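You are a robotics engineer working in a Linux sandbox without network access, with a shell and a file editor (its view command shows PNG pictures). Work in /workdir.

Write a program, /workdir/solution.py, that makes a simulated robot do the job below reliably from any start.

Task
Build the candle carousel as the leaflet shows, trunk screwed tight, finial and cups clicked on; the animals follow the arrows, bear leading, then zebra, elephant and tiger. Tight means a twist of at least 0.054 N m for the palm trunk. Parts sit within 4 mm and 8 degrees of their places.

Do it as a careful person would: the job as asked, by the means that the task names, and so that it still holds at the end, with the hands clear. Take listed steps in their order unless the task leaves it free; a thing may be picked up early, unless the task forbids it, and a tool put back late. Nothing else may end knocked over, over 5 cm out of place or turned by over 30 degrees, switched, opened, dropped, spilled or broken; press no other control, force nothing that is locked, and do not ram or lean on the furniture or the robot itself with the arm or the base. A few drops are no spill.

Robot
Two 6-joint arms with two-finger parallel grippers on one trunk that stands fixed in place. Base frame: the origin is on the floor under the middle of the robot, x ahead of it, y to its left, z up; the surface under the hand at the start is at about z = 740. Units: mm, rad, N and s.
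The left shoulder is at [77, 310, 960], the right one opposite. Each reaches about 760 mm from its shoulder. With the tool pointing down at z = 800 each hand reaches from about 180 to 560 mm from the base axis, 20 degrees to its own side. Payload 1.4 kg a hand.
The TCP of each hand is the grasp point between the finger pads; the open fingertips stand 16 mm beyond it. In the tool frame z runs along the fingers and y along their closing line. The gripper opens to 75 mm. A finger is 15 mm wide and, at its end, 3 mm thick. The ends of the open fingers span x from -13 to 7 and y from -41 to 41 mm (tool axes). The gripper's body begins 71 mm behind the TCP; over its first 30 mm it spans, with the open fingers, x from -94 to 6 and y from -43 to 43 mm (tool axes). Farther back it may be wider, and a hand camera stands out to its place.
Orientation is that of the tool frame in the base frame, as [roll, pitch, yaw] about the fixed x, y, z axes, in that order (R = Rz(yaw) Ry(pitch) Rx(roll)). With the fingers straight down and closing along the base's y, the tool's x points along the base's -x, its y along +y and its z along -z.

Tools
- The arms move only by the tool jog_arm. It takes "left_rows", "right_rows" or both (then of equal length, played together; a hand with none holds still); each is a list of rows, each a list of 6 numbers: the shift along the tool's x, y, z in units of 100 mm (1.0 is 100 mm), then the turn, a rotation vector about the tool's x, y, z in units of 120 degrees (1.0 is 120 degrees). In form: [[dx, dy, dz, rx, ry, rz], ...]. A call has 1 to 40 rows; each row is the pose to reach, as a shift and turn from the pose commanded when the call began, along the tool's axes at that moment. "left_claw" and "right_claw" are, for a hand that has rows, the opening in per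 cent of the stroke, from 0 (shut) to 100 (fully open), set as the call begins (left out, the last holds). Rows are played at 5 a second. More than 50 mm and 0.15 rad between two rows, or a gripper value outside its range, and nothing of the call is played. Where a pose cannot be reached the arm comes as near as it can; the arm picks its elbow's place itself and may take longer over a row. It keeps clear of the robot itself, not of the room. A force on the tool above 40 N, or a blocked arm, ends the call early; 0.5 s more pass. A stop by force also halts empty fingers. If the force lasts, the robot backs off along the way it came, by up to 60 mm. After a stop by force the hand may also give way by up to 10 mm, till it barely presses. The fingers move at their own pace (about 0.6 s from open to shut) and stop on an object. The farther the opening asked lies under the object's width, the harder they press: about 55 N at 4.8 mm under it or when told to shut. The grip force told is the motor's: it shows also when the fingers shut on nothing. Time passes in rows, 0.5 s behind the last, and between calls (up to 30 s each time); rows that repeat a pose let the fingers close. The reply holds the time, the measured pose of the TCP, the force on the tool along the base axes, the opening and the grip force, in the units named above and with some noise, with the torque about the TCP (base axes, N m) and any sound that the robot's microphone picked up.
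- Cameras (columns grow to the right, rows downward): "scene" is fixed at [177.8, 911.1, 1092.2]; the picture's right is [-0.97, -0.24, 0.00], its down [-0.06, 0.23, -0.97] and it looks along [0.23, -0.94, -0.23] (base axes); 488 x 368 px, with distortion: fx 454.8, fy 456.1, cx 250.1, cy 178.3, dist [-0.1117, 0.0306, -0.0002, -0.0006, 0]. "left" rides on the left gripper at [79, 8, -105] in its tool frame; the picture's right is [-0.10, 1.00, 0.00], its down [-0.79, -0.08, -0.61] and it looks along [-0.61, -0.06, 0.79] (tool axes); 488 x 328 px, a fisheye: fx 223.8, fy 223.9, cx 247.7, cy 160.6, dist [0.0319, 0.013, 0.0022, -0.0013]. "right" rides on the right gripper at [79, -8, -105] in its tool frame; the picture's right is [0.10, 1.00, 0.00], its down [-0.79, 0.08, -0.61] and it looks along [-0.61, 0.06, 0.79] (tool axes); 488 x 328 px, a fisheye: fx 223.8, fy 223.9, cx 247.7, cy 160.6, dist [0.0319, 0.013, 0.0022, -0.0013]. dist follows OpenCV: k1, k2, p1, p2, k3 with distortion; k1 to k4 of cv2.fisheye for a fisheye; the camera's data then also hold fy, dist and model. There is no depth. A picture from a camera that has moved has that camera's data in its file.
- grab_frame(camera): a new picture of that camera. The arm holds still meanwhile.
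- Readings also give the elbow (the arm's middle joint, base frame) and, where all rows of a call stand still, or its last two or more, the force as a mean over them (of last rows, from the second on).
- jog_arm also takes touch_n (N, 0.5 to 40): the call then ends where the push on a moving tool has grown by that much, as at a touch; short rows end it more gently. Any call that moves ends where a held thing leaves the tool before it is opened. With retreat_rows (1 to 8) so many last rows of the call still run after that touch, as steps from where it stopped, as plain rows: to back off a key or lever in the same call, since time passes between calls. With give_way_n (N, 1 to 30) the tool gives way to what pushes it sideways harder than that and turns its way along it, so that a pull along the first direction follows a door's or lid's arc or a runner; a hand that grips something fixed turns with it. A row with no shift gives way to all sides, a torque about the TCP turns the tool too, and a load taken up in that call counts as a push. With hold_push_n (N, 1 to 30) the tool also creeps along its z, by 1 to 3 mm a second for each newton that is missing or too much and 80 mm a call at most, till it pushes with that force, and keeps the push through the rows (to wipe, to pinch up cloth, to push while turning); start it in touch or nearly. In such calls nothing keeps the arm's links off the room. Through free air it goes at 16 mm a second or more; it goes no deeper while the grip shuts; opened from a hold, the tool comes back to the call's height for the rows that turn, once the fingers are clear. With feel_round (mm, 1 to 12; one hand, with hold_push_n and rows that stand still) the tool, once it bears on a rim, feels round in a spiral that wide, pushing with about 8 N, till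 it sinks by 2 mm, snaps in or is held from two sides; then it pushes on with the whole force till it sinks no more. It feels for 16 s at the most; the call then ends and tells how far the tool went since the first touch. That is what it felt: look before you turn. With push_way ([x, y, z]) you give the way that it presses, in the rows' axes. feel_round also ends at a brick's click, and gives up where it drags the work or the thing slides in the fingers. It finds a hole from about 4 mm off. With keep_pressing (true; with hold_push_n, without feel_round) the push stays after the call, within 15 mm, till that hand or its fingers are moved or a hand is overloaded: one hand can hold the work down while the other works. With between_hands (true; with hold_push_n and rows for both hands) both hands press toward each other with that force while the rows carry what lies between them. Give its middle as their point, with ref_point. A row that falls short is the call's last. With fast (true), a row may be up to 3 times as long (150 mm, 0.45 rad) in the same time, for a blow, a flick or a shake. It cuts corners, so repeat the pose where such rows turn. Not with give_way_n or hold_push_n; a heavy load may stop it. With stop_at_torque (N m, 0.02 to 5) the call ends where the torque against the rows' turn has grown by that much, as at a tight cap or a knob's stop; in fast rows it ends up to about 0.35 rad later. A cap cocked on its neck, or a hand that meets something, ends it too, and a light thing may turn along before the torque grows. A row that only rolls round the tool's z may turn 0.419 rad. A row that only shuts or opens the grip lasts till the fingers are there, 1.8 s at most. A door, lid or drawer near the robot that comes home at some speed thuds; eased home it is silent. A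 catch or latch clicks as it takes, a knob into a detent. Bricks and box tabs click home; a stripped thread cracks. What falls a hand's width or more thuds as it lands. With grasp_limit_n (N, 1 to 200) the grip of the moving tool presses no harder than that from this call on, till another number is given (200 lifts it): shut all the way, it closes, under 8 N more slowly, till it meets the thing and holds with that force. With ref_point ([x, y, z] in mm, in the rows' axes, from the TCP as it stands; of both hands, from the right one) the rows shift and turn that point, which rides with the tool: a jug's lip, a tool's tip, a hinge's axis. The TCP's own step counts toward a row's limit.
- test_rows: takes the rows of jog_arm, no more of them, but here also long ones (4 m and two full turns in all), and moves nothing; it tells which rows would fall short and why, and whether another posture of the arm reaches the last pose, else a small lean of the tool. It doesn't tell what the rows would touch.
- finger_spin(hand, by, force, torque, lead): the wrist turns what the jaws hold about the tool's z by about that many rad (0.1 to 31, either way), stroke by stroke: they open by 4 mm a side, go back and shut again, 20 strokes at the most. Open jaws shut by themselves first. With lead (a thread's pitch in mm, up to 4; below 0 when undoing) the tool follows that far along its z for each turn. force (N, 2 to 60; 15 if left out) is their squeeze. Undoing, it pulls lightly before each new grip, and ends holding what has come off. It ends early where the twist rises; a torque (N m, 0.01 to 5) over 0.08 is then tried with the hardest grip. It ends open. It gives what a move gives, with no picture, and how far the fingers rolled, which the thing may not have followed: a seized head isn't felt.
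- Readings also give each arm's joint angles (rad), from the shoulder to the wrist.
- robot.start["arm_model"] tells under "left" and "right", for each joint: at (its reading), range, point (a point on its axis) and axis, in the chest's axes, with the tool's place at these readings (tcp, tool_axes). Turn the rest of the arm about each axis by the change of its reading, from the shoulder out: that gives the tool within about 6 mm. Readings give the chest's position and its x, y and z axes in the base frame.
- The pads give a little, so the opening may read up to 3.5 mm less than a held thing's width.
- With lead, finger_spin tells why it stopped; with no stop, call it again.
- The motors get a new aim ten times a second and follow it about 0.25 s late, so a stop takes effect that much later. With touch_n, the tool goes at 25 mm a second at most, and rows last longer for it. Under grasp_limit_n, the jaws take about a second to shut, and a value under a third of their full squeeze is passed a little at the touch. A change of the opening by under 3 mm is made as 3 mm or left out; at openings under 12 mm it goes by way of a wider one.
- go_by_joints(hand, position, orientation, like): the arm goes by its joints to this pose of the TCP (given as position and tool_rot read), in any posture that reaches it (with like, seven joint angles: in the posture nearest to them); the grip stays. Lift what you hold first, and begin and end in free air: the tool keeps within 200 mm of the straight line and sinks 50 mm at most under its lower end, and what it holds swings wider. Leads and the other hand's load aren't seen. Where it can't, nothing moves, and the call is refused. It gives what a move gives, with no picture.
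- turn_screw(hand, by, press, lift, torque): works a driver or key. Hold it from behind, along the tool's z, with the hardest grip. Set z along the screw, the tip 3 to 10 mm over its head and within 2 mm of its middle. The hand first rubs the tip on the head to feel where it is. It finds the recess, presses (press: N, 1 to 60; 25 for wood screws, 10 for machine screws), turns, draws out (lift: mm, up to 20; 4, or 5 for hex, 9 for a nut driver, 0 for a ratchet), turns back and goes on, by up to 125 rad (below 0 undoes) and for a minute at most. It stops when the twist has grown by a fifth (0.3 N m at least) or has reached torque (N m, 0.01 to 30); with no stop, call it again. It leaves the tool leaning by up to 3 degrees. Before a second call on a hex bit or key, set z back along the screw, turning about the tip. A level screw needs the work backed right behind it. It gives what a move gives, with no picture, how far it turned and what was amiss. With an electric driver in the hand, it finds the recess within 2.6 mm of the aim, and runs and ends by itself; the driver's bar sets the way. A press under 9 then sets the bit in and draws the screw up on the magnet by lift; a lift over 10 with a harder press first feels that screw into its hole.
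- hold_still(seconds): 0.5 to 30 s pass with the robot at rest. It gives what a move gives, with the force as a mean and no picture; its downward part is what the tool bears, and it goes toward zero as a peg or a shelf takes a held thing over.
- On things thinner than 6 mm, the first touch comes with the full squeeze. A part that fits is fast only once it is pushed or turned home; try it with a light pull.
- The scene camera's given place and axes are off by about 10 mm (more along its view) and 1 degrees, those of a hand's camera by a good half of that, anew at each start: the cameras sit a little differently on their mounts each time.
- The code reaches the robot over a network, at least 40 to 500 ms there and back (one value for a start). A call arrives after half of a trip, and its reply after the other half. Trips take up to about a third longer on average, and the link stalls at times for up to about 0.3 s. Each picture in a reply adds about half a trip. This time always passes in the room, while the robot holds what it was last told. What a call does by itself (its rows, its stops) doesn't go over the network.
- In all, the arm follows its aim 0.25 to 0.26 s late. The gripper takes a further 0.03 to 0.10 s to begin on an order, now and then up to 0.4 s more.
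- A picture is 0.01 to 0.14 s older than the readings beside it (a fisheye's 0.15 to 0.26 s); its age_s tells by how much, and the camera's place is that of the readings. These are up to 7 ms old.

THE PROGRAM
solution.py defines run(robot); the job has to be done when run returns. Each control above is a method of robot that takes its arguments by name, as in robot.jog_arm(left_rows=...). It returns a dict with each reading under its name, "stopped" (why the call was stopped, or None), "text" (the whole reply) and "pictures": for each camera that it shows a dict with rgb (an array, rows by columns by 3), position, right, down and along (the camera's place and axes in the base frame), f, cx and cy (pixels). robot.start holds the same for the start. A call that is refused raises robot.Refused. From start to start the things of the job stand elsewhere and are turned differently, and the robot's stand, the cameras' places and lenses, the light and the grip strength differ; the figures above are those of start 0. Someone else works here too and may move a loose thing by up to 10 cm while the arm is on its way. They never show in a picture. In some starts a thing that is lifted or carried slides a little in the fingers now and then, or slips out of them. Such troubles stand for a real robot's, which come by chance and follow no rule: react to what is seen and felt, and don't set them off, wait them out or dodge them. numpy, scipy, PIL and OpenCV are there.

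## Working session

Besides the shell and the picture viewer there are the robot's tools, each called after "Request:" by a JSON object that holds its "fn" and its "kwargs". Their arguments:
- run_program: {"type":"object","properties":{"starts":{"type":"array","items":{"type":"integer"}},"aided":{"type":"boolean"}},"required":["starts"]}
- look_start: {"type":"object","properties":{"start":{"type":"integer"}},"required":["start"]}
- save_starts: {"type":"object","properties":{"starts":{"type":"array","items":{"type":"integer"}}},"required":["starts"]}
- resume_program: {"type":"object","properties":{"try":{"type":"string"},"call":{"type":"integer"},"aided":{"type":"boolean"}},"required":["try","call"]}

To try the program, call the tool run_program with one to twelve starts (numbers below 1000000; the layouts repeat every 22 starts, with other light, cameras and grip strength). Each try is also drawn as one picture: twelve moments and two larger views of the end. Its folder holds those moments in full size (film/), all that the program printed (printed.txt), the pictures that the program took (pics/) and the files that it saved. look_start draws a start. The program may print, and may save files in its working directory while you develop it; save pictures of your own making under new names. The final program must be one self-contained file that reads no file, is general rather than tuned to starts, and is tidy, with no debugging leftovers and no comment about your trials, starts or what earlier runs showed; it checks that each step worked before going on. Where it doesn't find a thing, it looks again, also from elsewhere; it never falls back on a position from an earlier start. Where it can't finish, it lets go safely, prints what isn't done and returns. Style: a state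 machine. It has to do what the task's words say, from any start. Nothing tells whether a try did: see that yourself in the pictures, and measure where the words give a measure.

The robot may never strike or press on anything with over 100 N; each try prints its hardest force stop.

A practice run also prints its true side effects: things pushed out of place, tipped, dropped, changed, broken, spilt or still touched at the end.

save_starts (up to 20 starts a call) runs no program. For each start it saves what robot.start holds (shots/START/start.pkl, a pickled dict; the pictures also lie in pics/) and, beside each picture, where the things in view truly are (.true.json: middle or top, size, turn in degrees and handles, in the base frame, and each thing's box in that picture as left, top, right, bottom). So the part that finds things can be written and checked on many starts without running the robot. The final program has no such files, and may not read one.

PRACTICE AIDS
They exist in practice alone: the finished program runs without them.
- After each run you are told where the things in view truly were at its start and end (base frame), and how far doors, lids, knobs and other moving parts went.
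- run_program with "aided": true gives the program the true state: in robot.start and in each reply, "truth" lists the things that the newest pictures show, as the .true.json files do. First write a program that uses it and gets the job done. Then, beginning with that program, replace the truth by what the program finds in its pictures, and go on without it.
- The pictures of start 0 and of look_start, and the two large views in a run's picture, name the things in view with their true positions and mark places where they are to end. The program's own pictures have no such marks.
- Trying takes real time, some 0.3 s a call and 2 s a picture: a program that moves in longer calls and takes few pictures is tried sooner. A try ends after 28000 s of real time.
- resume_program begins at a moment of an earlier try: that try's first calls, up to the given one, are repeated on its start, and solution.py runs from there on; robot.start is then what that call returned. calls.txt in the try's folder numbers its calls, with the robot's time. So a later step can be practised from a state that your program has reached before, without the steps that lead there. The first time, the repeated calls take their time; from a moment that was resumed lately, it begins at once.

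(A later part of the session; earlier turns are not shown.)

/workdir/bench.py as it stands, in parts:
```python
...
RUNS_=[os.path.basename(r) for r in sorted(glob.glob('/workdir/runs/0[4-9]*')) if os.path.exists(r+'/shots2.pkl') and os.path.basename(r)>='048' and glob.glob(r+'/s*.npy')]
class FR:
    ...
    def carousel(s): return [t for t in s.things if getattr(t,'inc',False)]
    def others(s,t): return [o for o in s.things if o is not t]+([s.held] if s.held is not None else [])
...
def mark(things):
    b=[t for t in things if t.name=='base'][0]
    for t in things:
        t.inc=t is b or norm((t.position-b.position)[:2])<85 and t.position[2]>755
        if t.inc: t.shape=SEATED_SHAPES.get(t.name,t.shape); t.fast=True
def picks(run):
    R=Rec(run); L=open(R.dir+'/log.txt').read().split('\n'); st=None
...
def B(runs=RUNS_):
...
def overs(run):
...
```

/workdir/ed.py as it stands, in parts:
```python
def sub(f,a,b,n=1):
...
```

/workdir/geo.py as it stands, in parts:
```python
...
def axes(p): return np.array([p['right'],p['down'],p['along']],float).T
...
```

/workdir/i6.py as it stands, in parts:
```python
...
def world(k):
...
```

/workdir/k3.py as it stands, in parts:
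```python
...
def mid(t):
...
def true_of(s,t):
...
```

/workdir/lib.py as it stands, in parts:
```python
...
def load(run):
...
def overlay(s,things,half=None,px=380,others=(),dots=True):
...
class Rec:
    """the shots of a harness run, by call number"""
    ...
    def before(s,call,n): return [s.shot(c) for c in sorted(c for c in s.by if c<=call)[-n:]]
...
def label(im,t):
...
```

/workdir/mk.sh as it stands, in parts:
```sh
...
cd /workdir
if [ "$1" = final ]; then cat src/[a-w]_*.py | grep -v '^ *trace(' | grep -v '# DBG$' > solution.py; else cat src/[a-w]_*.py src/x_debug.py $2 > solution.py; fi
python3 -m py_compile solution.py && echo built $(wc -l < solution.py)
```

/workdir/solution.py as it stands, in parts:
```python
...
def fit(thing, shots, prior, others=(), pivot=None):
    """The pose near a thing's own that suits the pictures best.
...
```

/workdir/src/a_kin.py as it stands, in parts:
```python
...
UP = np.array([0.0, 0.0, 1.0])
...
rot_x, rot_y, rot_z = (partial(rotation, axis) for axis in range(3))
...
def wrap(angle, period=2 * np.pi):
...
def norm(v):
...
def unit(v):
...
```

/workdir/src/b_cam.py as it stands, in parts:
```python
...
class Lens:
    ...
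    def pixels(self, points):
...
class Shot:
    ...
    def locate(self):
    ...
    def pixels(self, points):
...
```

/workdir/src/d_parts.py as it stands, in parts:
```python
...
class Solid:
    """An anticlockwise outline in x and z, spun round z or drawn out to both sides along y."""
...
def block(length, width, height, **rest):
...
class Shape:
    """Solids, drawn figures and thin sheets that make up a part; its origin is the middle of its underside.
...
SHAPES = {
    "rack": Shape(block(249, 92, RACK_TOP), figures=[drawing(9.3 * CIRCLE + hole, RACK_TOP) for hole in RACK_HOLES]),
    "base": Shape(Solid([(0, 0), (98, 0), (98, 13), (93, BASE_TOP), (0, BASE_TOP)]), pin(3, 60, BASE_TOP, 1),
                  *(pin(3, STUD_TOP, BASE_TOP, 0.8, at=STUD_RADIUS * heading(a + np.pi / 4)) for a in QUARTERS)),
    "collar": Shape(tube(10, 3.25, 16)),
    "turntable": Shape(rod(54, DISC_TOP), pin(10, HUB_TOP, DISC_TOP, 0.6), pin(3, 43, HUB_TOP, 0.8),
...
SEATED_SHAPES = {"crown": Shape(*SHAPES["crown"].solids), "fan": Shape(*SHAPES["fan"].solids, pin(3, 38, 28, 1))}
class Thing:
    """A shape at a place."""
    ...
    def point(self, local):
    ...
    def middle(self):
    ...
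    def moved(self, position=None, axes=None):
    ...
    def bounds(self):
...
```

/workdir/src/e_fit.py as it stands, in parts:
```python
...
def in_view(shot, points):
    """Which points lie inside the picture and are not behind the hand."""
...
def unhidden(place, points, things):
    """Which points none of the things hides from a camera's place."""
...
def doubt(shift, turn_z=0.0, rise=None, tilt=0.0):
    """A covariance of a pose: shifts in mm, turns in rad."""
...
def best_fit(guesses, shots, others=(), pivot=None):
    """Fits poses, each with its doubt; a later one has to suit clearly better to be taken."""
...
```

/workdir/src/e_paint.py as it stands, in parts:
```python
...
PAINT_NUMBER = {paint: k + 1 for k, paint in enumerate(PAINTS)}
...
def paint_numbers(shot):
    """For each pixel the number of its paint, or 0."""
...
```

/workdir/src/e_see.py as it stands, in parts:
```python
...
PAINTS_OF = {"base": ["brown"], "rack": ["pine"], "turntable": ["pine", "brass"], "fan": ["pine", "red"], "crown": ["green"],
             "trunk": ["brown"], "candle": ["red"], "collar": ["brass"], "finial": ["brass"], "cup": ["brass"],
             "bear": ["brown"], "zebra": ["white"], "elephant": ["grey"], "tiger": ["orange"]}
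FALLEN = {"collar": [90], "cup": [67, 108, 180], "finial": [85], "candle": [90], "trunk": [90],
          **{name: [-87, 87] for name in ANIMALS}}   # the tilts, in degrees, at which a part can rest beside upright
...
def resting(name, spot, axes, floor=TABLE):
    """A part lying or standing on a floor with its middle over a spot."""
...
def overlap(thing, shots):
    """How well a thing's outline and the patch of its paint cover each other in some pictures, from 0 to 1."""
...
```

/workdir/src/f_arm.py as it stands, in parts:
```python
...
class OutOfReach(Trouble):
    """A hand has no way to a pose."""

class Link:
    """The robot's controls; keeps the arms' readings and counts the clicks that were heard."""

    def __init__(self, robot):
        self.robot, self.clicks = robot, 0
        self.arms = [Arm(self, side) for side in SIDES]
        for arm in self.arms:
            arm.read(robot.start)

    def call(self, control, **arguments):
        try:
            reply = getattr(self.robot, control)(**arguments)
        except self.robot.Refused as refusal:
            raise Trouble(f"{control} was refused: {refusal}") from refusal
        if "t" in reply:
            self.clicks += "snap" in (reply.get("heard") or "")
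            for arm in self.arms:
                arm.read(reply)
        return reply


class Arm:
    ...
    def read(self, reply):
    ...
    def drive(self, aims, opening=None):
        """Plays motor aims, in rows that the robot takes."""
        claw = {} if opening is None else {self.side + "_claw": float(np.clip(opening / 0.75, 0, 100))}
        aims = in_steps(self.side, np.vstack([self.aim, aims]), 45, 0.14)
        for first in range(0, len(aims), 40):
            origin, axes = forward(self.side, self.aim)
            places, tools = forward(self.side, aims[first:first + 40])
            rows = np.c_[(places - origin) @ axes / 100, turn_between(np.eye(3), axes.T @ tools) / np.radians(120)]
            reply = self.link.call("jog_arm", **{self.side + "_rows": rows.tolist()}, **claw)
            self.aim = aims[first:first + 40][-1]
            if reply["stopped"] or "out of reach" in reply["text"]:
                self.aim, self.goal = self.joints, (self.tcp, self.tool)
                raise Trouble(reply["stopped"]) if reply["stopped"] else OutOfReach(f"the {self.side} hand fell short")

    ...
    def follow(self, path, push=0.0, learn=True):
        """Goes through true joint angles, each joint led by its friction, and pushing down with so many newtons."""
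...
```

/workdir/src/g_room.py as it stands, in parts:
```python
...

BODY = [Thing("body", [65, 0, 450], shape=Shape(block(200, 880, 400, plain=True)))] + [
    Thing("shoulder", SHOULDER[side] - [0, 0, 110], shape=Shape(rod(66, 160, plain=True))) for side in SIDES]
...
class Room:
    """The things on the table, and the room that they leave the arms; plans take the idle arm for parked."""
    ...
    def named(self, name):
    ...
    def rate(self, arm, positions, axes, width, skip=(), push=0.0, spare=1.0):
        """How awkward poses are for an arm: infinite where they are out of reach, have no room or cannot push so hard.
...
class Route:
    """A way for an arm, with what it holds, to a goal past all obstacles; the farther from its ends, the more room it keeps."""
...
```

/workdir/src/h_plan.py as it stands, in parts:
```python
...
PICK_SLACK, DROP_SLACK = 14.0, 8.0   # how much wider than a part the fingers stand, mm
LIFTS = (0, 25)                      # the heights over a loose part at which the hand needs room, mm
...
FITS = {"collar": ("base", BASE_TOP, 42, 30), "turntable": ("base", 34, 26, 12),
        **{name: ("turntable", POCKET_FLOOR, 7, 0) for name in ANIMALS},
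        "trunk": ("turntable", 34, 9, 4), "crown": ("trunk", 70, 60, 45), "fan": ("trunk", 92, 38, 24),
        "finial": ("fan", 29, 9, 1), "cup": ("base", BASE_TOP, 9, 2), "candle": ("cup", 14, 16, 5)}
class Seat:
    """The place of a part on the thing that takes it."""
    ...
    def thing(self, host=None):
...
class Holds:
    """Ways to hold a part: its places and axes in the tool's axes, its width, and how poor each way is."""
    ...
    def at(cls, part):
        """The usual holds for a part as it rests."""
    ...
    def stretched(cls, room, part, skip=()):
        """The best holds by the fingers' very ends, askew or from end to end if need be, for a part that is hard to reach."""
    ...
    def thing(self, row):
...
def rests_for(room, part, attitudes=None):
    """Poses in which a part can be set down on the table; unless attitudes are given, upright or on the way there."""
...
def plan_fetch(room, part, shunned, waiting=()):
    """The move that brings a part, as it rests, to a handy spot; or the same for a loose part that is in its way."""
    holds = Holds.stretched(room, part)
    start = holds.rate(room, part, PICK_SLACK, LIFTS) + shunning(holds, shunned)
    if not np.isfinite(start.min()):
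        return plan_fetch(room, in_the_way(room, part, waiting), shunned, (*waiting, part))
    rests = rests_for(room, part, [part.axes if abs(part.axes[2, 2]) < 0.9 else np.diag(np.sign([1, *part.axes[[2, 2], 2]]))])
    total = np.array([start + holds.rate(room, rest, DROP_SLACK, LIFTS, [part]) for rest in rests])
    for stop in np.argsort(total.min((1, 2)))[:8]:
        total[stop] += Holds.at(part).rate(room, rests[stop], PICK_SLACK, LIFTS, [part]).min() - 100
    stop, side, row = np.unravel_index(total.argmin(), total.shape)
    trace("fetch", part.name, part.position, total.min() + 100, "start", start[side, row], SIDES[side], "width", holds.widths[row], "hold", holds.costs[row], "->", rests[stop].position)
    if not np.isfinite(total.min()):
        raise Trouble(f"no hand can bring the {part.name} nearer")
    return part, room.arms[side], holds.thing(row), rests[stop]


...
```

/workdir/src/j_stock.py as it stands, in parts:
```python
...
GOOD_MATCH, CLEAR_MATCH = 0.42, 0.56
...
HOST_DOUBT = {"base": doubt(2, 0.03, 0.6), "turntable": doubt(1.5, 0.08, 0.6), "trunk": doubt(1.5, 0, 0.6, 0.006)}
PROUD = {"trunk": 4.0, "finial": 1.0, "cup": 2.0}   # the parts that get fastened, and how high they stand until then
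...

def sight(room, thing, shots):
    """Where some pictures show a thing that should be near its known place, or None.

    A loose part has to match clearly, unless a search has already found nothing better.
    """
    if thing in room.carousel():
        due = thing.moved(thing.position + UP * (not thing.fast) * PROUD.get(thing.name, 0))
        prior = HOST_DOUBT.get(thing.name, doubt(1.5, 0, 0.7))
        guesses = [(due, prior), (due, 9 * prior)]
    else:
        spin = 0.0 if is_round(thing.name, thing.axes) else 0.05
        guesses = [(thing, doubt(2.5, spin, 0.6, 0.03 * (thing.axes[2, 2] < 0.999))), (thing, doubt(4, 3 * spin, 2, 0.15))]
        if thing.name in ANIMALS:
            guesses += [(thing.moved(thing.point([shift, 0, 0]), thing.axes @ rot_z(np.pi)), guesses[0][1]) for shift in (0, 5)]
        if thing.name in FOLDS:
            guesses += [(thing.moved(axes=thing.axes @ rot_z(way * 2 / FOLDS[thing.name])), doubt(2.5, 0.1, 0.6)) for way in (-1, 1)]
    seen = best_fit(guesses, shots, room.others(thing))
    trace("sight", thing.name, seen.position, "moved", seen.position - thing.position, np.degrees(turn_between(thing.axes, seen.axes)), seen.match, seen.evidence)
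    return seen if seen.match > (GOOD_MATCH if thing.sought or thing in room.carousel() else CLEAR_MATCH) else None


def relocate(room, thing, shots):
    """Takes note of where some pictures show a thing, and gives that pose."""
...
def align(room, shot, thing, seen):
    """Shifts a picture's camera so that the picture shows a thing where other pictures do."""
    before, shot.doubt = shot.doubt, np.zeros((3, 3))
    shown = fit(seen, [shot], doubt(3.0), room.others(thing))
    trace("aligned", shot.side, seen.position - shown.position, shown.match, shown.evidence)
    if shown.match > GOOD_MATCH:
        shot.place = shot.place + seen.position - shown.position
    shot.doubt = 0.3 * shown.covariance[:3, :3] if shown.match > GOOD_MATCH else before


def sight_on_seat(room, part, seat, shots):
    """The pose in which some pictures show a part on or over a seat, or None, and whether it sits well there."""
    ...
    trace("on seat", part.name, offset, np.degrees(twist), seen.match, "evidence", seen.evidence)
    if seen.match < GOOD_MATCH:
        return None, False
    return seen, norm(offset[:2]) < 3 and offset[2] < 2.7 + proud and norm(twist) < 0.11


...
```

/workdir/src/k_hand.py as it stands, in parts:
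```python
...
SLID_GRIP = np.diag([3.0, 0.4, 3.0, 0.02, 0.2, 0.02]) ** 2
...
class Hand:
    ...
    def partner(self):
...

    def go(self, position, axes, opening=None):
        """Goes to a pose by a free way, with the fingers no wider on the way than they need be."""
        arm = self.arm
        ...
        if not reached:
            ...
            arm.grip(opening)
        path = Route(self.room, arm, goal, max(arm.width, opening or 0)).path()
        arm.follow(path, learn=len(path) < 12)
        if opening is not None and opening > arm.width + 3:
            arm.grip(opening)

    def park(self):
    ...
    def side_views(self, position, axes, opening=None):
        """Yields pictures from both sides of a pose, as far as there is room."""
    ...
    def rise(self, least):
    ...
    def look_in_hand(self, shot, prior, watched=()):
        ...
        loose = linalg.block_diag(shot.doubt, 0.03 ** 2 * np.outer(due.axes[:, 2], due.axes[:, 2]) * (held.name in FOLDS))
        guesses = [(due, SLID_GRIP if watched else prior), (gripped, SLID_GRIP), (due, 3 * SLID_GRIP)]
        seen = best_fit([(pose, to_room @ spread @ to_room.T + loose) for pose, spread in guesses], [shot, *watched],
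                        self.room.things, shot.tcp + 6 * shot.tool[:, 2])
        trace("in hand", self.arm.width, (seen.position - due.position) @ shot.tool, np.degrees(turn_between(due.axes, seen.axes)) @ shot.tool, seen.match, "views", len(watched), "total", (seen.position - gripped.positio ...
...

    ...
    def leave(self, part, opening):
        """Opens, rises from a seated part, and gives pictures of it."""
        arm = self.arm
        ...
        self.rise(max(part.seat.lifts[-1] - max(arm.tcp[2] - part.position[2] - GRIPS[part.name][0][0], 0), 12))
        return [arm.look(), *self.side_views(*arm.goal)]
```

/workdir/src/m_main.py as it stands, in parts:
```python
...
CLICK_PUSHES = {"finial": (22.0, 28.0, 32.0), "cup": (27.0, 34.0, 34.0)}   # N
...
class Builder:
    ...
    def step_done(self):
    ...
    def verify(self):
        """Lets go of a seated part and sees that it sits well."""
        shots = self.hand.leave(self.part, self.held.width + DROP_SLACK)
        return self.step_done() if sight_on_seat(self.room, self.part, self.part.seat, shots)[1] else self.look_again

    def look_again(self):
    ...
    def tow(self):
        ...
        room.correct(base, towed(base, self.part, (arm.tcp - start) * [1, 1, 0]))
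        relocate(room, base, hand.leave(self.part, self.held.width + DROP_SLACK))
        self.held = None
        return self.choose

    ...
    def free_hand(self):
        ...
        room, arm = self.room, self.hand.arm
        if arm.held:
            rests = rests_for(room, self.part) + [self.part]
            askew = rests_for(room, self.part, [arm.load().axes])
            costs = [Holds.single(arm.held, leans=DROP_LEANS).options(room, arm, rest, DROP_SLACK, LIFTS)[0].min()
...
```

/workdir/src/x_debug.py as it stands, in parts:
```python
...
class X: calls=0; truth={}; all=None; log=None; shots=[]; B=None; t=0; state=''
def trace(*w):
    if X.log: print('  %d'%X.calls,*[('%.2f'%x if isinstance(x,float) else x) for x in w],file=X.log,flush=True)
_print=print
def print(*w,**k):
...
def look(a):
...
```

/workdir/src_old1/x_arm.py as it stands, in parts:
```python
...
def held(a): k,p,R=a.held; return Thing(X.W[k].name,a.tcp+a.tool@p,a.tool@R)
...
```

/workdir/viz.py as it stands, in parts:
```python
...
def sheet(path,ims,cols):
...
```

```bash
cd /workdir; export OMP_NUM_THREADS=1; cat > b3.py <<'E'
from lib import *
import i6,time
room=i6.world(13); room.clutter=room.clutter[0]
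for name in FALLEN:
  for tilt in FALLEN[name]:
    o=[]
    for spot in ([330,-330],[340,130],[560,-420]):
        for yaw in (0,1.6,3.2,4.7):
            t=resting(name,np.array(spot,float),rot_z(yaw)@rot_x(np.radians(tilt)))
            r=Room(room.arms); r.clutter=room.clutter; r.things=[t]
            a=Holds.at(t).rate(r,t,PICK_SLACK,LIFTS).min()
            o.append('%.1f'%a)
    print(name,tilt,*o)
E
python3 b3.py; cat i6.py | head -30
```

```text
collar 90 2.3 1.9 2.5 2.3 2.6 inf 4.7 inf 3.7 2.7 3.1 2.0
cup 67 1.8 1.3 2.1 1.6 1.5 inf inf 3.8 2.2 1.6 2.4 1.5
cup 108 2.6 2.2 2.8 inf 2.4 inf inf 5.3 3.8 3.7 3.3 2.8
cup 180 5.9 5.9 5.9 5.9 6.3 6.2 6.3 6.3 7.3 7.3 7.3 7.3
finial 85 2.2 1.8 2.4 2.2 2.3 inf 4.9 inf 3.5 2.5 2.9 1.8
candle 90 4.0 3.6 4.3 4.1 3.8 inf 5.1 inf 5.7 inf 5.1 inf
trunk 90 2.8 2.4 3.1 2.8 inf 4.3 3.4 inf 4.1 3.1 3.5 2.4
bear -87 2.9 2.7 2.7 2.4 inf inf 3.1 inf 3.5 2.3 3.9 3.1
bear 87 2.7 2.4 3.0 2.7 2.9 inf inf inf 4.3 3.1 3.4 2.3
zebra -87 3.4 2.9 3.2 2.7 3.3 inf inf 6.2 3.7 2.5 4.1 3.2
zebra 87 3.2 2.7 3.5 2.9 inf 6.7 3.3 inf 4.3 3.2 3.6 2.5
elephant -87 3.0 2.8 2.8 2.5 inf inf inf inf 3.6 2.4 4.0 3.1
elephant 87 2.9 2.5 3.1 2.8 inf inf inf inf 4.3 3.1 3.4 2.4
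tiger -87 2.9 2.8 2.7 2.4 inf inf 2.9 inf 3.5 2.3 4.0 3.1
tiger 87 2.8 2.4 3.0 2.8 2.6 inf inf inf 4.3 3.1 3.4 2.3
from lib import *
def yp(R): return '%d/%d'%(np.degrees(bearing(np.cross(R[:,1],UP))),np.degrees(np.arctan2(-R[2,0],-R[2,2])))
def world(k):
    K,V=pickle.load(open(f'/workdir/runs/{RUNS[k]}/found.pkl','rb')); arms=[Arm(None,s) for s in SIDES]; room=Room(arms)
    for a,v,y in zip(arms,V,(-320,380)):
        a.calibration.values=v; a.joints=a.aim=inverse(a.side,np.array([280.,y,1000]),tool_axes(0,.26))[0]; a.width=75; a.locate(); a.goal=a.tcp,a.tool
        a.tcp=a.tcp+[0,0,500]
    for d in K: t=Thing(d['name'],d['position']); vars(t).update(d); room.things.append(t)
    C=Clutter.__new__(Clutter); C.heights,C.front=pickle.load(open(f'runs/{RUNS[k]}/clutter.pkl','rb'))
    zs=np.arange(C.CORNER[2],C.END[2],C.CELL); C.field=np.float32(ndimage.distance_transform_edt(zs-TABLE>C.heights[...,None])-0.5)*C.CELL; room.clutter=[C]
    return room
def built(room,B):
    p=B.position; o=[B]+[t for t in room.things if t.name in('rack','candle')]
    o+=[Thing('turntable',p+[0,0,34]),Thing('trunk',p+[0,0,68]),Thing('crown',p+[0,0,138]),Thing('fan',p+[0,0,160]),Thing('finial',p+[0,0,189])]
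    o+=[Thing(n,p+36*heading(a)+[0,0,38],rot_z(a+np.pi/2)) for n,a in zip(ANIMALS,QUARTERS)]
    return o
if __name__=='__main__':
  H={n:Holds.of(n) for n in('cup','candle')}
  for k in range(22):
    room=world(k); B=[t for t in room.things if t.name=='base'][0]; room.things=built(room,B); out=[]
    for n,z,push in(('cup',18,32),('candle',32,0)):
      for a in (QUARTERS+np.pi/4)[[0,3]]:
        seat=Seat(n,B,78*heading(a-wrap(B.yaw(),np.pi/2)*0+(wrap(B.yaw(),np.pi/2)-B.yaw()))+[0,0,z]); s=''
        for arm in room.arms:
            c,p,t=H[n].rate(room,arm,seat.thing(),DROP_SLACK,seat.lifts(),push=push); c=c+H[n].costs/2; i=c.argmin()
            if np.isfinite(c[i]): s+='%s%.1f %s '%(arm.side[0],c[i],yp(t[i]))
        out.append('%-30s'%s)
    print('L%-2d'%k,'%d,%d'%tuple(B.position[:2]),'|'.join(out))
```

```bash
cd /workdir; export OMP_NUM_THREADS=1; cat > b4.py <<'E'
from lib import *
R=Rec('052_start79'); room=R.room(1135)
for a in room.arms: a.locate()
part=[t for t in room.named('candle') if t.axes[2,2]<.5][0]
print(part.position,part.axes,part.bounds(),[ (t.name,t.position) for t in room.things if t.name in('base','rack')])
holds=Holds.stretched(room,part); start=holds.rate(room,part,PICK_SLACK,LIFTS); print(start,holds.widths,holds.positions[:5])
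rests=rests_for(room,part,[part.axes])
for r in rests: print(r.position,holds.rate(room,r,DROP_SLACK,LIFTS,[part]).min(),Holds.at(part).rate(room,r,PICK_SLACK,LIFTS,[part]).min())
print(Holds.at(part).rate(room,part,PICK_SLACK,LIFTS).min())
E
python3 b4.py
```

```text
[ 408.81 -139.93  746.89] [[-0.74  0.   -0.67]
 [-0.67 -0.    0.74]
 [-0.    1.    0.  ]] (array([ 364.9 , -144.49,  739.59]), array([413.74, -91.73, 754.19])) [('base', array([ 478.41, -213.08,  740.  ])), ('rack', array([411.64, -37.57, 740.25]))]
[[ 7.53  8.07  9.27  9.41  9.89 11.13 11.48   inf   inf   inf   inf   inf   inf   inf   inf   inf   inf   inf   inf   inf   inf   inf   inf   inf   inf   inf   inf   inf   inf   inf]
 [  inf   inf   inf   inf   inf   inf   inf   inf   inf   inf   inf   inf   inf   inf   inf   inf   inf   inf   inf   inf   inf   inf   inf   inf   inf   inf   inf   inf   inf   inf]] [21. 24. 24. 21. 24. 24. 24. 24. 24. 18. 21. 24. 27. 18. 21. 24. 15. 18. 21. 21. 24. 18. 21. 18. 18. 21. 24. 15. 18. 18.] [[-40.17  18.19  16.12]
 [-38.08 -21.51  15.86]
 [-38.    21.65  15.85]
 [-40.17  22.19  16.12]
 [-38.08 -17.51  15.86]]
[ 500.79 -413.    746.3 ] inf 4.20531700333574
[ 510.94 -388.09  746.3 ] inf 4.133368305291411
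[ 497.8  -364.62  746.3 ] inf 4.456673202561824
[ 471.25 -360.26  746.3 ] inf 3.883269871248155
[ 451.29 -378.3   746.3 ] inf 3.726876380430353
[ 452.95 -405.15  746.3 ] inf 3.7705852006323513
[ 474.98 -420.59  746.3 ] inf 4.7157195907866445
[ 365.79 -353.    746.3 ] inf 4.19210752019356
[ 375.94 -328.09  746.3 ] inf 4.070467032441667
[ 362.8  -304.62  746.3 ] inf 4.370750895560112
[ 336.25 -300.26  746.3 ] inf 3.8632717627554864
[ 316.29 -318.3   746.3 ] inf 3.57554372155329
[ 317.95 -345.15  746.3 ] inf 4.15408593684255
[ 339.98 -360.59  746.3 ] inf 4.825096147823197
[ 335.79 -173.    746.3 ] inf 4.420964261954511
[ 345.94 -148.09  746.3 ] inf 4.114058006818214
[ 332.8  -124.62  746.3 ] inf 4.1093080545564975
[ 306.25 -120.26  746.3 ] inf 4.520357637456995
[ 286.29 -138.3   746.3 ] inf inf
[ 287.95 -165.15  746.3 ] inf 3.5606502571794185
[ 309.98 -180.59  746.3 ] inf 3.7299768275072136
[365.79  52.   746.3 ] inf 4.168749520740433
[375.94  76.91 746.3 ] inf 4.202704677018959
[362.8  100.38 746.3 ] inf inf
[336.25 104.74 746.3 ] inf 4.331616414870671
[316.29  86.7  746.3 ] inf 3.5963865090261455
[317.95  59.85 746.3 ] inf 3.989467342653555
[339.98  44.41 746.3 ] inf 4.670377549920564
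inf
```

```bash
cd /workdir; export OMP_NUM_THREADS=1; python3 - <<'E'
from ed import *
sub('g_room.py','''BODY = [Thing("body", [65, 0, 450], shape=Shape(block(200, 880, 400, plain=True)))] + [''','''BODY = [Thing("body", [65, 0, 450], shape=Shape(block(200, 880, 400, plain=True), block(150, 880, 430, plain=True)))] + [''')
sub('k_hand.py','''        path = Route(self.room, arm, goal, max(arm.width, opening or 0)).path()
        arm.follow(path, learn=len(path) < 12)
''','''        try:
            self.travel(goal, max(arm.width, opening or 0))
        except FellShort:
            self.rise(25)
            self.travel(goal, max(arm.width, opening or 0))
''')
sub('k_hand.py','''    def go(self, position''','''    def travel(self, joints, width):
        path = Route(self.room, self.arm, joints, width).path()
        self.arm.follow(path, learn=len(path) < 12)

    def go(self, position''')
sub('f_arm.py','''class Link:''','''class FellShort(OutOfReach):
    """The robot has ended a move short of its goal, to keep clear of itself."""


class Link:''')
sub('f_arm.py','else OutOfReach(f"the {self.side} hand fell short")','else FellShort(f"the {self.side} hand fell short")')
sub('m_main.py','''        if arm.held:
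            rests = rests_for(room, self.part) + [self.part]''','''        if arm.held:
            self.hand.partner().park()
            rests = rests_for(room, self.part) + [self.part]''')
sub('h_plan.py','''start + holds.rate(room, rest, DROP_SLACK, LIFTS, [part]) for rest in rests])''','''start + holds.rate(room, rest, DROP_SLACK, np.add(LIFTS, 1), [part]) for rest in rests])''')
sub('k_hand.py','''        guesses = [(due, SLID_GRIP if watched else prior), (gripped, SLID_GRIP), (due, 3 * SLID_GRIP)]
        seen = best_fit([(pose, to_room @ spread @ to_room.T + loose) for pose, spread in guesses], [shot, *watched],
''','''        sight = np.r_[unit(due.middle() - shot.place) @ shot.tool, 0, 0, 0]
        guesses = [(due, SLID_GRIP if watched else prior), (gripped, SLID_GRIP), (due, 3 * SLID_GRIP)]
        guesses += [(due, SLID_GRIP + 9 ** 2 * np.outer(sight, sight))] * bool(watched)
        seen = best_fit([(pose, to_room @ spread @ to_room.T + loose) for pose, spread in guesses], [shot, *watched],
''')
E
python3 bench.py C | tail -15; cat > b5.py <<'E'
from bench import *
# on-seat checks: present vs absent
D=collections.defaultdict(list)
def painted(thing,shots,others):
    hit=tot=0
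    for shot in shots:
        P=thing.point(thing.shape.skin); P=P[in_view(shot,P)]; P=P[unhidden(shot.place,P+0.5*unit(shot.place-P),[thing]+others)]
        u,v=np.round(shot.pixels(P)).astype(int).T
        hit+=np.isin(paint_numbers(shot)[v,u],[PAINT_NUMBER[p] for p in PAINTS_OF[thing.name]]).sum(); tot+=len(P)
    return hit/max(tot,1)
for run in RUNS_:
    R=Rec(run); L=open(R.dir+'/log.txt').read().split('\n')
    for i,l in enumerate(L):
        w=l.split()
        if len(w)>3 and w[1:3]==['on','seat']:
            c=int(w[0]); S=[s for s in R.before(c,3) if s.call>c-6]; T=S[-1].things; mark(T); name=w[3]
            t=min([t for t in T if t.name==name],key=lambda t:norm((t.position-S[-1].tcp)[:2]))
            host=min([h for h in T if h.name==FITS[name][0]],key=lambda h:norm((h.position-t.position)[:2]))
            seat=Seat(name,host,(t.position-host.position)@host.axes*[1,1,0],t.yaw()-host.yaw()); t.fast=False
            room=FR(T); room.correct=lambda a,b:None
            try: seen,sits=sight_on_seat(room,t,seat,S)
            except Lost: print('lost host',run,c,name); continue
            due=seen or t
            tr=true_of(S[-1],t); e=tr-mid(t)
            print(run,c,'%-9s'%name,'sits' if sits else 'NO  ','%.2f'%(seen.match if seen else 0),'paint %.2f'%painted(due,S,room.others(t)),'ev',int(seen.evidence) if seen else 0,'dz %.1f'%(due.position[2]-t.position[2]),'true',e.round(0))
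E
python3 b5.py > b5.txt; sort -k3,3 -k5,5 b5.txt | awk '{ if ($3!=p) n=0; p=$3; n++; if (n<=4 || $4=="NO" || $3=="cup" || $3=="finial") print }'
```

```text
052_start79 1036 r cup       -99/-26  host [ 1.8 -2.3 -0.1] held [nan nan nan] rel [nan nan nan] IN
052_start79 1100 l candle    -49/55   host [-1.3 -1.6  0.4] held [-2.  -2.6  1. ] rel [-0.7 -1.   0.6] IN
collar                 n  2 mean [ 0.92 -1.05 -0.56] rms [0.92 1.05 0.82] max [1.  1.1 1.2]
ALL                    n 19 mean [ 0.21 -0.58  0.21] rms [0.56 1.   0.76] max [1.1 2.2 1.7]
turntable              n  2 mean [ 0.03 -0.62  0.37] rms [0.14 1.24 0.41] max [0.2 1.7 0.5]
bear                   n  1 mean [-0.58 -0.75 -0.09] rms [0.58 0.75 0.09] max [0.6 0.8 0.1]
zebra                  n  2 mean [-0.14  1.04  0.65] rms [0.21 1.05 0.72] max [0.3 1.2 1. ]
elephant               n  1 mean [ 0.23 -0.9   0.79] rms [0.23 0.9  0.79] max [0.2 0.9 0.8]
tiger                  n  1 mean [-0.15 -0.2   0.21] rms [0.15 0.2  0.21] max [0.1 0.2 0.2]
trunk                  n  2 mean [ 0.05 -1.25 -1.03] rms [0.17 1.25 1.04] max [0.2 1.3 1.2]
crown                  n  1 mean [ 1.09 -0.32 -0.66] rms [1.09 0.32 0.66] max [1.1 0.3 0.7]
fan                    n  1 mean [ 0.53 -0.58  0.4 ] rms [0.53 0.58 0.4 ] max [0.5 0.6 0.4]
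finial                 n  1 mean [ 0.84 -2.17  1.19] rms [0.84 2.17 1.19] max [0.8 2.2 1.2]
cup                    n  4 mean [0.36 0.25 0.29] rms [0.5  0.41 0.87] max [0.8 0.5 1.7]
candle                 n  1 mean [-0.7  -1.05  0.56] rms [0.7  1.05 0.56] max [0.7 1.  0.6]
048_start76 807 bear      sits 0.56 paint 0.37 ev 324 dz 1.9 true [-0. -0.  0.]
048_start72 302 bear      sits 0.62 paint 0.32 ev 348 dz 0.4 true [2. 1. 0.]
048_start73 206 bear      sits 0.63 paint 0.46 ev 357 dz 1.7 true [2. 0. 0.]
048_start84 198 bear      sits 0.67 paint 0.40 ev 318 dz 2.0 true [ 2. -3.  0.]
052_start79 1115 candle    NO   0.00 paint 0.00 ev 0 dz 0.0 true [nan nan nan]
052_start79 1125 candle    NO   0.00 paint 0.00 ev 0 dz 0.0 true [nan nan nan]
048_start73 106 collar    sits 0.74 paint 0.20 ev 148 dz -0.1 true [ 3. -1. -0.]
048_start72 100 collar    sits 0.77 paint 0.32 ev 131 dz 0.4 true [ 1. -1. -0.]
048_start76 99 collar    sits 0.81 paint 0.33 ev 125 dz 1.3 true [-0. -1. -0.]
048_start69 98 collar    sits 0.83 paint 0.32 ev 126 dz 0.3 true [ 1. -1. -0.]
048_start71 698 crown     sits 0.49 paint 0.41 ev 299 dz 0.2 true [ 4. -2. -0.]
048_start79 624 crown     sits 0.50 paint 0.41 ev 275 dz -0.1 true [ 2. -1.  0.]
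048_start73 615 crown     sits 0.63 paint 0.27 ev 416 dz 0.2 true [ 2. -1. -0.]
048_start76 1174 crown     sits 0.70 paint 0.29 ev 386 dz 0.6 true [-0. -1. -0.]
052_start79 1050 cup       NO   0.00 paint 0.19 ev 0 dz 0.0 true [nan nan nan]
048_start76 1385 cup       NO   0.48 paint 0.41 ev 222 dz 7.3 true [nan nan nan]
048_start76 1376 cup       NO   0.59 paint 0.53 ev 271 dz 2.9 true [nan nan nan]
048_start74 969 cup       NO   0.72 paint 0.78 ev 293 dz 8.6 true [nan nan nan]
048_start74 881 cup       NO   0.77 paint 0.81 ev 289 dz 5.1 true [nan nan nan]
048_start73 836 cup       sits 0.59 paint 0.66 ev 296 dz 1.2 true [ 1. -1.  1.]
048_start76 1317 cup       sits 0.60 paint 0.67 ev 288 dz 2.2 true [nan nan nan]
048_start76 1471 cup       sits 0.64 paint 0.66 ev 260 dz 1.4 true [nan nan nan]
052_start79 973 cup       sits 0.64 paint 0.54 ev 257 dz 1.0 true [nan nan nan]
048_start73 790 cup       sits 0.65 paint 0.74 ev 285 dz 3.2 true [nan nan nan]
048_start73 799 cup       sits 0.66 paint 0.69 ev 240 dz 1.6 true [nan nan nan]
048_start74 911 cup       sits 0.66 paint 0.70 ev 299 dz 1.0 true [nan nan nan]
048_start79 980 cup       sits 0.66 paint 0.64 ev 286 dz 2.9 true [2. 1. 1.]
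048_start73 854 cup       sits 0.68 paint 0.39 ev 267 dz 1.3 true [ 1.  2. -0.]
048_start76 1559 cup       sits 0.68 paint 0.38 ev 248 dz 0.9 true [nan nan nan]
048_start73 768 cup       sits 0.69 paint 0.64 ev 289 dz 1.7 true [nan nan nan]
048_start76 1341 cup       sits 0.69 paint 0.86 ev 290 dz 3.2 true [nan nan nan]
048_start74 858 cup       sits 0.70 paint 0.65 ev 291 dz 2.0 true [nan nan nan]
048_start79 922 cup       sits 0.70 paint 0.69 ev 297 dz 2.2 true [nan nan nan]
052_start79 793 cup       sits 0.70 paint 0.59 ev 283 dz 2.7 true [ 3. -0.  1.]
048_start76 1489 cup       sits 0.71 paint 0.72 ev 276 dz 2.0 true [nan nan nan]
048_start76 1577 cup       sits 0.71 paint 0.78 ev 196 dz 3.1 true [ 1.  0. -0.]
048_start79 989 cup       sits 0.72 paint 0.68 ev 247 dz 3.3 true [5. 4. 1.]
048_start74 997 cup       sits 0.74 paint 0.85 ev 213 dz 2.8 true [nan nan nan]
052_start79 1071 cup       sits 0.74 paint 0.64 ev 245 dz 2.8 true [nan nan nan]
048_start74 932 cup       sits 0.75 paint 0.62 ev 274 dz 2.6 true [nan nan nan]
048_start79 1012 cup       sits 0.76 paint 0.81 ev 271 dz 2.8 true [ 5. -1.  0.]
052_start79 815 cup       sits 0.77 paint 0.77 ev 258 dz 2.5 true [ 6. -2.  0.]
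048_start79 943 cup       sits 0.78 paint 0.62 ev 242 dz 1.5 true [nan nan nan]
052_start79 857 cup       sits 0.78 paint 0.79 ev 242 dz 2.1 true [nan nan nan]
052_start79 878 cup       sits 0.78 paint 0.66 ev 255 dz 1.9 true [nan nan nan]
052_start79 964 cup       sits 0.79 paint 0.74 ev 122 dz 2.4 true [nan nan nan]
048_start74 978 cup       sits 0.82 paint 0.54 ev 129 dz 1.0 true [nan nan nan]
052_start79 947 cup       sits 0.82 paint 0.68 ev 161 dz 2.1 true [nan nan nan]
048_start73 325 elephant  sits 0.67 paint 0.11 ev 306 dz 1.8 true [ 2.  0. -0.]
048_start76 950 elephant  sits 0.67 paint 0.06 ev 315 dz 2.1 true [ 2. -1. -0.]
048_start74 454 elephant  sits 0.69 paint 0.08 ev 362 dz 2.6 true [-0.  1. -0.]
048_start67 270 elephant  sits 0.70 paint 0.21 ev 307 dz 1.6 true [ 2. -1. -0.]
048_start79 778 fan       NO   0.00 paint 0.43 ev 0 dz 0.0 true [ 4. -2.  0.]
048_start73 648 fan       sits 0.66 paint 0.42 ev 540 dz 0.2 true [ 1. -1. -0.]
048_start76 1223 fan       sits 0.70 paint 0.38 ev 550 dz 0.8 true [-0. -1. -0.]
048_start74 771 fan       sits 0.73 paint 0.41 ev 539 dz 1.4 true [ 2. -0. -0.]
048_start73 714 finial    sits 0.61 paint 0.63 ev 193 dz 1.6 true [-0. -0.  0.]
048_start73 732 finial    sits 0.64 paint 0.73 ev 179 dz 0.8 true [ 2.  1. -1.]
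048_start76 1279 finial    sits 0.66 paint 0.71 ev 166 dz 0.7 true [-0. -1. -1.]
048_start74 805 finial    sits 0.67 paint 0.65 ev 212 dz 1.8 true [1. 1. 0.]
048_start74 824 finial    sits 0.69 paint 0.72 ev 189 dz 1.3 true [ 1.  1. -1.]
052_start79 677 finial    sits 0.70 paint 0.55 ev 142 dz 2.1 true [ 3. -0.  0.]
052_start79 701 finial    sits 0.74 paint 0.69 ev 169 dz 1.9 true [ 3. -0. -1.]
048_start79 833 finial    sits 0.75 paint 0.49 ev 184 dz 2.1 true [ 4. -1.  0.]
048_start79 855 finial    sits 0.75 paint 0.75 ev 183 dz 2.1 true [ 3. -1. -1.]
048_start76 1258 finial    sits 0.81 paint 0.71 ev 82 dz 1.2 true [1. 0. 0.]
048_start76 981 tiger     sits 0.59 paint 0.24 ev 320 dz 1.7 true [-0.  1.  0.]
048_start71 338 tiger     sits 0.61 paint 0.22 ev 385 dz 1.9 true [ 6. -2.  0.]
048_start74 502 tiger     sits 0.69 paint 0.34 ev 370 dz 2.5 true [-1. -0.  0.]
048_start79 299 tiger     sits 0.71 paint 0.26 ev 377 dz 2.5 true [ 3. -1.  0.]
048_start71 484 trunk     sits 0.59 paint 0.45 ev 400 dz 2.1 true [ 3. -3. -0.]
048_start73 573 trunk     sits 0.68 paint 0.46 ev 392 dz 2.7 true [ 2. -2. -0.]
048_start76 1129 trunk     sits 0.70 paint 0.44 ev 379 dz 3.8 true [ 1. -0. -0.]
048_start74 690 trunk     sits 0.72 paint 0.49 ev 392 dz 3.3 true [-0. -0. -0.]
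048_start73 159 turntable sits 0.74 paint 0.67 ev 709 dz 0.3 true [ 2. -1. -1.]
048_start72 146 turntable sits 0.77 paint 0.71 ev 703 dz 0.4 true [ 1. -1. -1.]
048_start76 754 turntable sits 0.77 paint 0.74 ev 688 dz 0.9 true [ 1. -1. -1.]
048_start69 133 turntable sits 0.79 paint 0.78 ev 698 dz 0.9 true [ 1. -2. -1.]
048_start69 242 zebra     sits 0.48 paint 0.12 ev 327 dz 0.5 true [ 1. -0.  0.]
048_start67 233 zebra     sits 0.49 paint 0.13 ev 346 dz -0.3 true [ 8. -1.  1.]
048_start79 213 zebra     sits 0.52 paint 0.26 ev 313 dz 1.2 true [-1. -5.  1.]
048_start73 293 zebra     sits 0.60 paint 0.02 ev 321 dz 1.5 true [2. 1. 0.]
```

```bash
cd /workdir; export OMP_NUM_THREADS=1; python3 - <<'E'
from ed import *
sub('j_stock.py','''def sight(room, thing, shots):''','''@cache
def base_with_cups(places):
    return Shape(*SHAPES["base"].solids, *(Solid(SHAPES["cup"].solids[0].outline, at=place) for place in places))


def as_built(room, thing):
    """A thing's shape and all that could hide it; clicked cups count as part of the base, as they show how it is turned."""
    cups = [cup for cup in room.things if cup.name == "cup" and cup.fast and thing.name == "base"]
    shape = base_with_cups(tuple(tuple(cup.seat.position) for cup in cups)) if cups else thing.shape
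    return shape, [other for other in room.others(thing) if other not in cups]


def sight(room, thing, shots):''')
sub('j_stock.py','''    if thing in room.carousel():
        due = thing.moved(thing.position + UP * (not thing.fast) * PROUD.get(thing.name, 0))
''','''    shape, others = as_built(room, thing)
    if thing in room.carousel():
        due = Thing(thing.name, thing.position + UP * (not thing.fast) * PROUD.get(thing.name, 0), thing.axes, shape)
''')
sub('j_stock.py','''    seen = best_fit(guesses, shots, room.others(thing))
    trace("sight"''','''    seen = best_fit(guesses, shots, others)
    trace("sight"''')
sub('j_stock.py','''doubt(3.0), room.others(thing))''','''doubt(3.0), as_built(room, thing)[1])''')
sub('j_stock.py','''    if seen.match < GOOD_MATCH:
        return None, False
    return seen, norm(offset[:2]) < 3 and offset[2] < 2.7 + proud and norm(twist) < 0.11''','''    if seen.match < GOOD_MATCH or (part.name == "candle" and overlap(seen, shots) < 0.1):
        return None, False
    return seen, norm(offset[:2]) < 3 and offset[2] < 3.4 + proud and norm(twist) < 0.11''')
sub('k_hand.py','''        """Opens, rises from a seated part, and gives pictures of it."""''','''        """Opens and rises from a seated part."""''')
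sub('k_hand.py','''        return [arm.look(), *self.side_views(*arm.goal)]''','''
    def views_here(self):
        return [self.arm.look(), *self.side_views(*self.arm.goal)]''')
sub('m_main.py','''        """Lets go of a seated part and sees that it sits well."""
        shots = self.hand.leave(self.part, self.held.width + DROP_SLACK)
        return self.step_done() if sight_on_seat(self.room, self.part, self.part.seat, shots)[1] else self.look_again
''','''        """Lets go of a seated part and, unless it was heard to click home, sees that it sits well."""
        part = self.part
        self.hand.leave(part, self.held.width + DROP_SLACK)
        sits = (part.fast and part.name in CLICK_PUSHES) or sight_on_seat(self.room, part, part.seat, self.hand.views_here())[1]
        return self.step_done() if sits else self.look_again
''')
sub('m_main.py','''        relocate(room, base, hand.leave(self.part, self.held.width + DROP_SLACK))
''','''        hand.leave(self.part, self.held.width + DROP_SLACK)
        relocate(room, base, hand.views_here())
''')
sub('x_debug.py','''    if X.log: print('  %d'%X.calls,''','''    if w[0] in('peck','gripped','lowered to') and X.all:
        a=X.B.hand.arm; nm=X.B.part.name; T=[t for t in X.all if t['name'].split()[-1]==nm]
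        if T: t=min(T,key=lambda t:norm(np.array(t['centre'])-a.tcp)); w=(*w[:-1],'|T',t['centre'],t['tilt'],(a.load() if a.held else X.B.part).middle(),w[-1])
    if X.log: print('  %d'%X.calls,''')
sub('/workdir/bench.py','''        if t.inc: t.shape=SEATED_SHAPES.get(t.name,t.shape); t.fast=True''','''        if t.inc: t.shape=SEATED_SHAPES.get(t.name,t.shape); t.fast=True
        if t.inc and t.name=='cup': t.seat=Seat('cup',b,((t.position-b.position)@b.axes*[1,1,0]).round(2))''')
E
python3 b2.py; python3 bench.py C | grep cup; grep -n "cache" src/a_kin.py
```

```text
727 MISS stud shift [ 1.14 -0.04  0.26] 0.76 60 [0.53 0.65 0.25] [0.63 0.73 0.37 0.   0.   0.  ] yaw err -0.2487743017359465
746 MISS stud shift [-0.16  0.14  0.13] 0.81 63 [0.72 0.41 0.24] [0.79 0.54 0.36 0.   0.   0.  ] yaw err -0.3319246305444326
765 MISS stud shift [0.25 0.24 0.2 ] 0.76 63 [0.73 0.41 0.24] [0.79 0.53 0.35 0.   0.   0.  ] yaw err -0.2440913262469926
781 IN stud shift [ 0.38 -0.22  0.32] 0.74 64 [0.73 0.41 0.24] [0.8  0.54 0.34 0.   0.   0.  ] yaw err -0.41877302777446956
843 IN stud shift [ 0.35 -0.06  0.06] 0.77 61 [0.55 0.53 0.26] [0.64 0.77 0.38 0.   0.   0.  ] yaw err -0.3275950917894852
935 IN stud shift [ 0.31  0.18 -0.02] 0.85 14 [1.   0.69 0.29] [0.43 0.4  0.62 0.   0.   0.  ] yaw err -0.08870278780202225
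052_start79 727 l cup       -49/60   host [-1.5 -1.9  0.4] held [-1.7 -1.3  0.4] rel [-0.2  0.5  0. ] MISS
052_start79 746 l cup       -20/60   host [-2.3 -1.4  0.8] held [-1.8 -1.3  2.4] rel [0.5 0.1 1.7] MISS
052_start79 765 l cup       -20/63   host [-2.2 -1.   0.4] held [-2.  -1.5  0.6] rel [ 0.2 -0.5  0.2] MISS
052_start79 781 l cup       -20/62   host [-2.9 -0.9  0.2] held [-2.1 -0.5  0.6] rel [0.8 0.4 0.4] IN
052_start79 843 r cup       39/54    host [-3.2  2.3  0.2] held [nan nan nan] rel [nan nan nan] IN
052_start79 935 r cup       120/-33  host [3.6 3.2 1.3] held [nan nan nan] rel [nan nan nan] IN
052_start79 998 r cup       -101/-25 host [-0.7 -2.3  0.5] held [nan nan nan] rel [nan nan nan] MISS
052_start79 1017 r cup       -101/-24 host [ 0.8 -2.9  0.1] held [nan nan nan] rel [nan nan nan] MISS
052_start79 1036 r cup       -99/-26  host [ 1.1 -2.5  0. ] held [nan nan nan] rel [nan nan nan] IN
cup                    n  4 mean [0.36 0.25 0.29] rms [0.5  0.41 0.87] max [0.8 0.5 1.7]
8:from functools import cache, partialTraceback (most recent call last):
  File "/workdir/b2.py", line 8, in <module>
    P=seen.point(STUD_RADIUS*heading(QUARTERS+np.pi/4)); p=P[norm((P-s.held.position)[:,:2]).argmin()]
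      ^^^^^^^^^^
AttributeError: 'NoneType' object has no attribute 'point'
```

```bash
cd /workdir; export OMP_NUM_THREADS=1; cat > b2.py <<'E'
from bench import *
ims=[]
for call,name,ypp,res,own,W in overs('052_start79'):
    if name!='cup' or call<900: continue
    s=own[-1]; T=s.things; mark(T); room=FR(T,s.held)
    host=[t for t in T if t.name=='base'][0]; shape,others=as_built(room,host); ty=np.radians([t['yaw'] for t in s.truth if t['name']=='carousel base'][0])
    for sh,ot in ((shape,others),(host.shape,room.others(host))):
      for S in (own,own+W):
        f=fit(Thing('base',host.position,host.axes,sh),S,HOST_DOUBT['base'],ot)
        print(call,len(S),sh is shape,'%.2f'%f.match,int(f.evidence),f.position,'yaw err %.2f'%(wrap(f.yaw()-ty,np.pi/2)*57.3),np.degrees(np.sqrt(f.covariance[5,5])).round(2))
    if call in(998,1017):
        f=fit(Thing('base',host.position,host.axes,shape),own,HOST_DOUBT['base'],others)
        for x in own: ims.append(label(overlay(x,[f],half=110,px=500,others=others),x.call))
sheet('v/a.png',ims,3)
E
python3 b2.py
```

```text
935 3 True 0.65 306 [ 478.28 -213.53  740.6 ] yaw err 0.06 0.07
935 5 True 0.68 594 [ 478.17 -213.58  740.47] yaw err -0.06 0.06
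935 3 False 0.71 303 [ 478.16 -213.68  740.25] yaw err -0.37 0.13
935 5 False 0.68 484 [ 478.18 -213.73  740.29] yaw err -0.31 0.13
998 3 True 0.30 340 [ 479.49 -215.54  740.07] yaw err 0.18 0.09
998 5 True 0.41 575 [ 479.56 -215.63  739.98] yaw err 0.33 0.07
998 3 False 0.46 216 [ 478.44 -215.2   740.1 ] yaw err -1.68 0.45
998 5 False 0.50 361 [ 479.33 -215.41  739.88] yaw err -1.12 0.99
1017 3 True 0.39 372 [ 478.98 -214.84  739.96] yaw err 0.19 0.08
1017 5 True 0.45 551 [ 478.8  -215.33  740.18] yaw err 0.02 0.07
1017 3 False 0.47 227 [ 478.7  -215.42  739.87] yaw err -1.88 1.71
1017 5 False 0.51 405 [ 478.67 -215.66  739.86] yaw err 0.40 0.41
1036 3 True 0.32 324 [ 479.16 -215.41  740.28] yaw err 0.05 0.08
1036 5 True 0.41 527 [ 479.3  -215.45  740.18] yaw err 0.40 0.07
1036 3 False 0.50 223 [ 479.42 -215.26  739.94] yaw err -1.90 1.72
1036 5 False 0.57 368 [ 479.39 -215.33  739.96] yaw err -0.16 0.23
```

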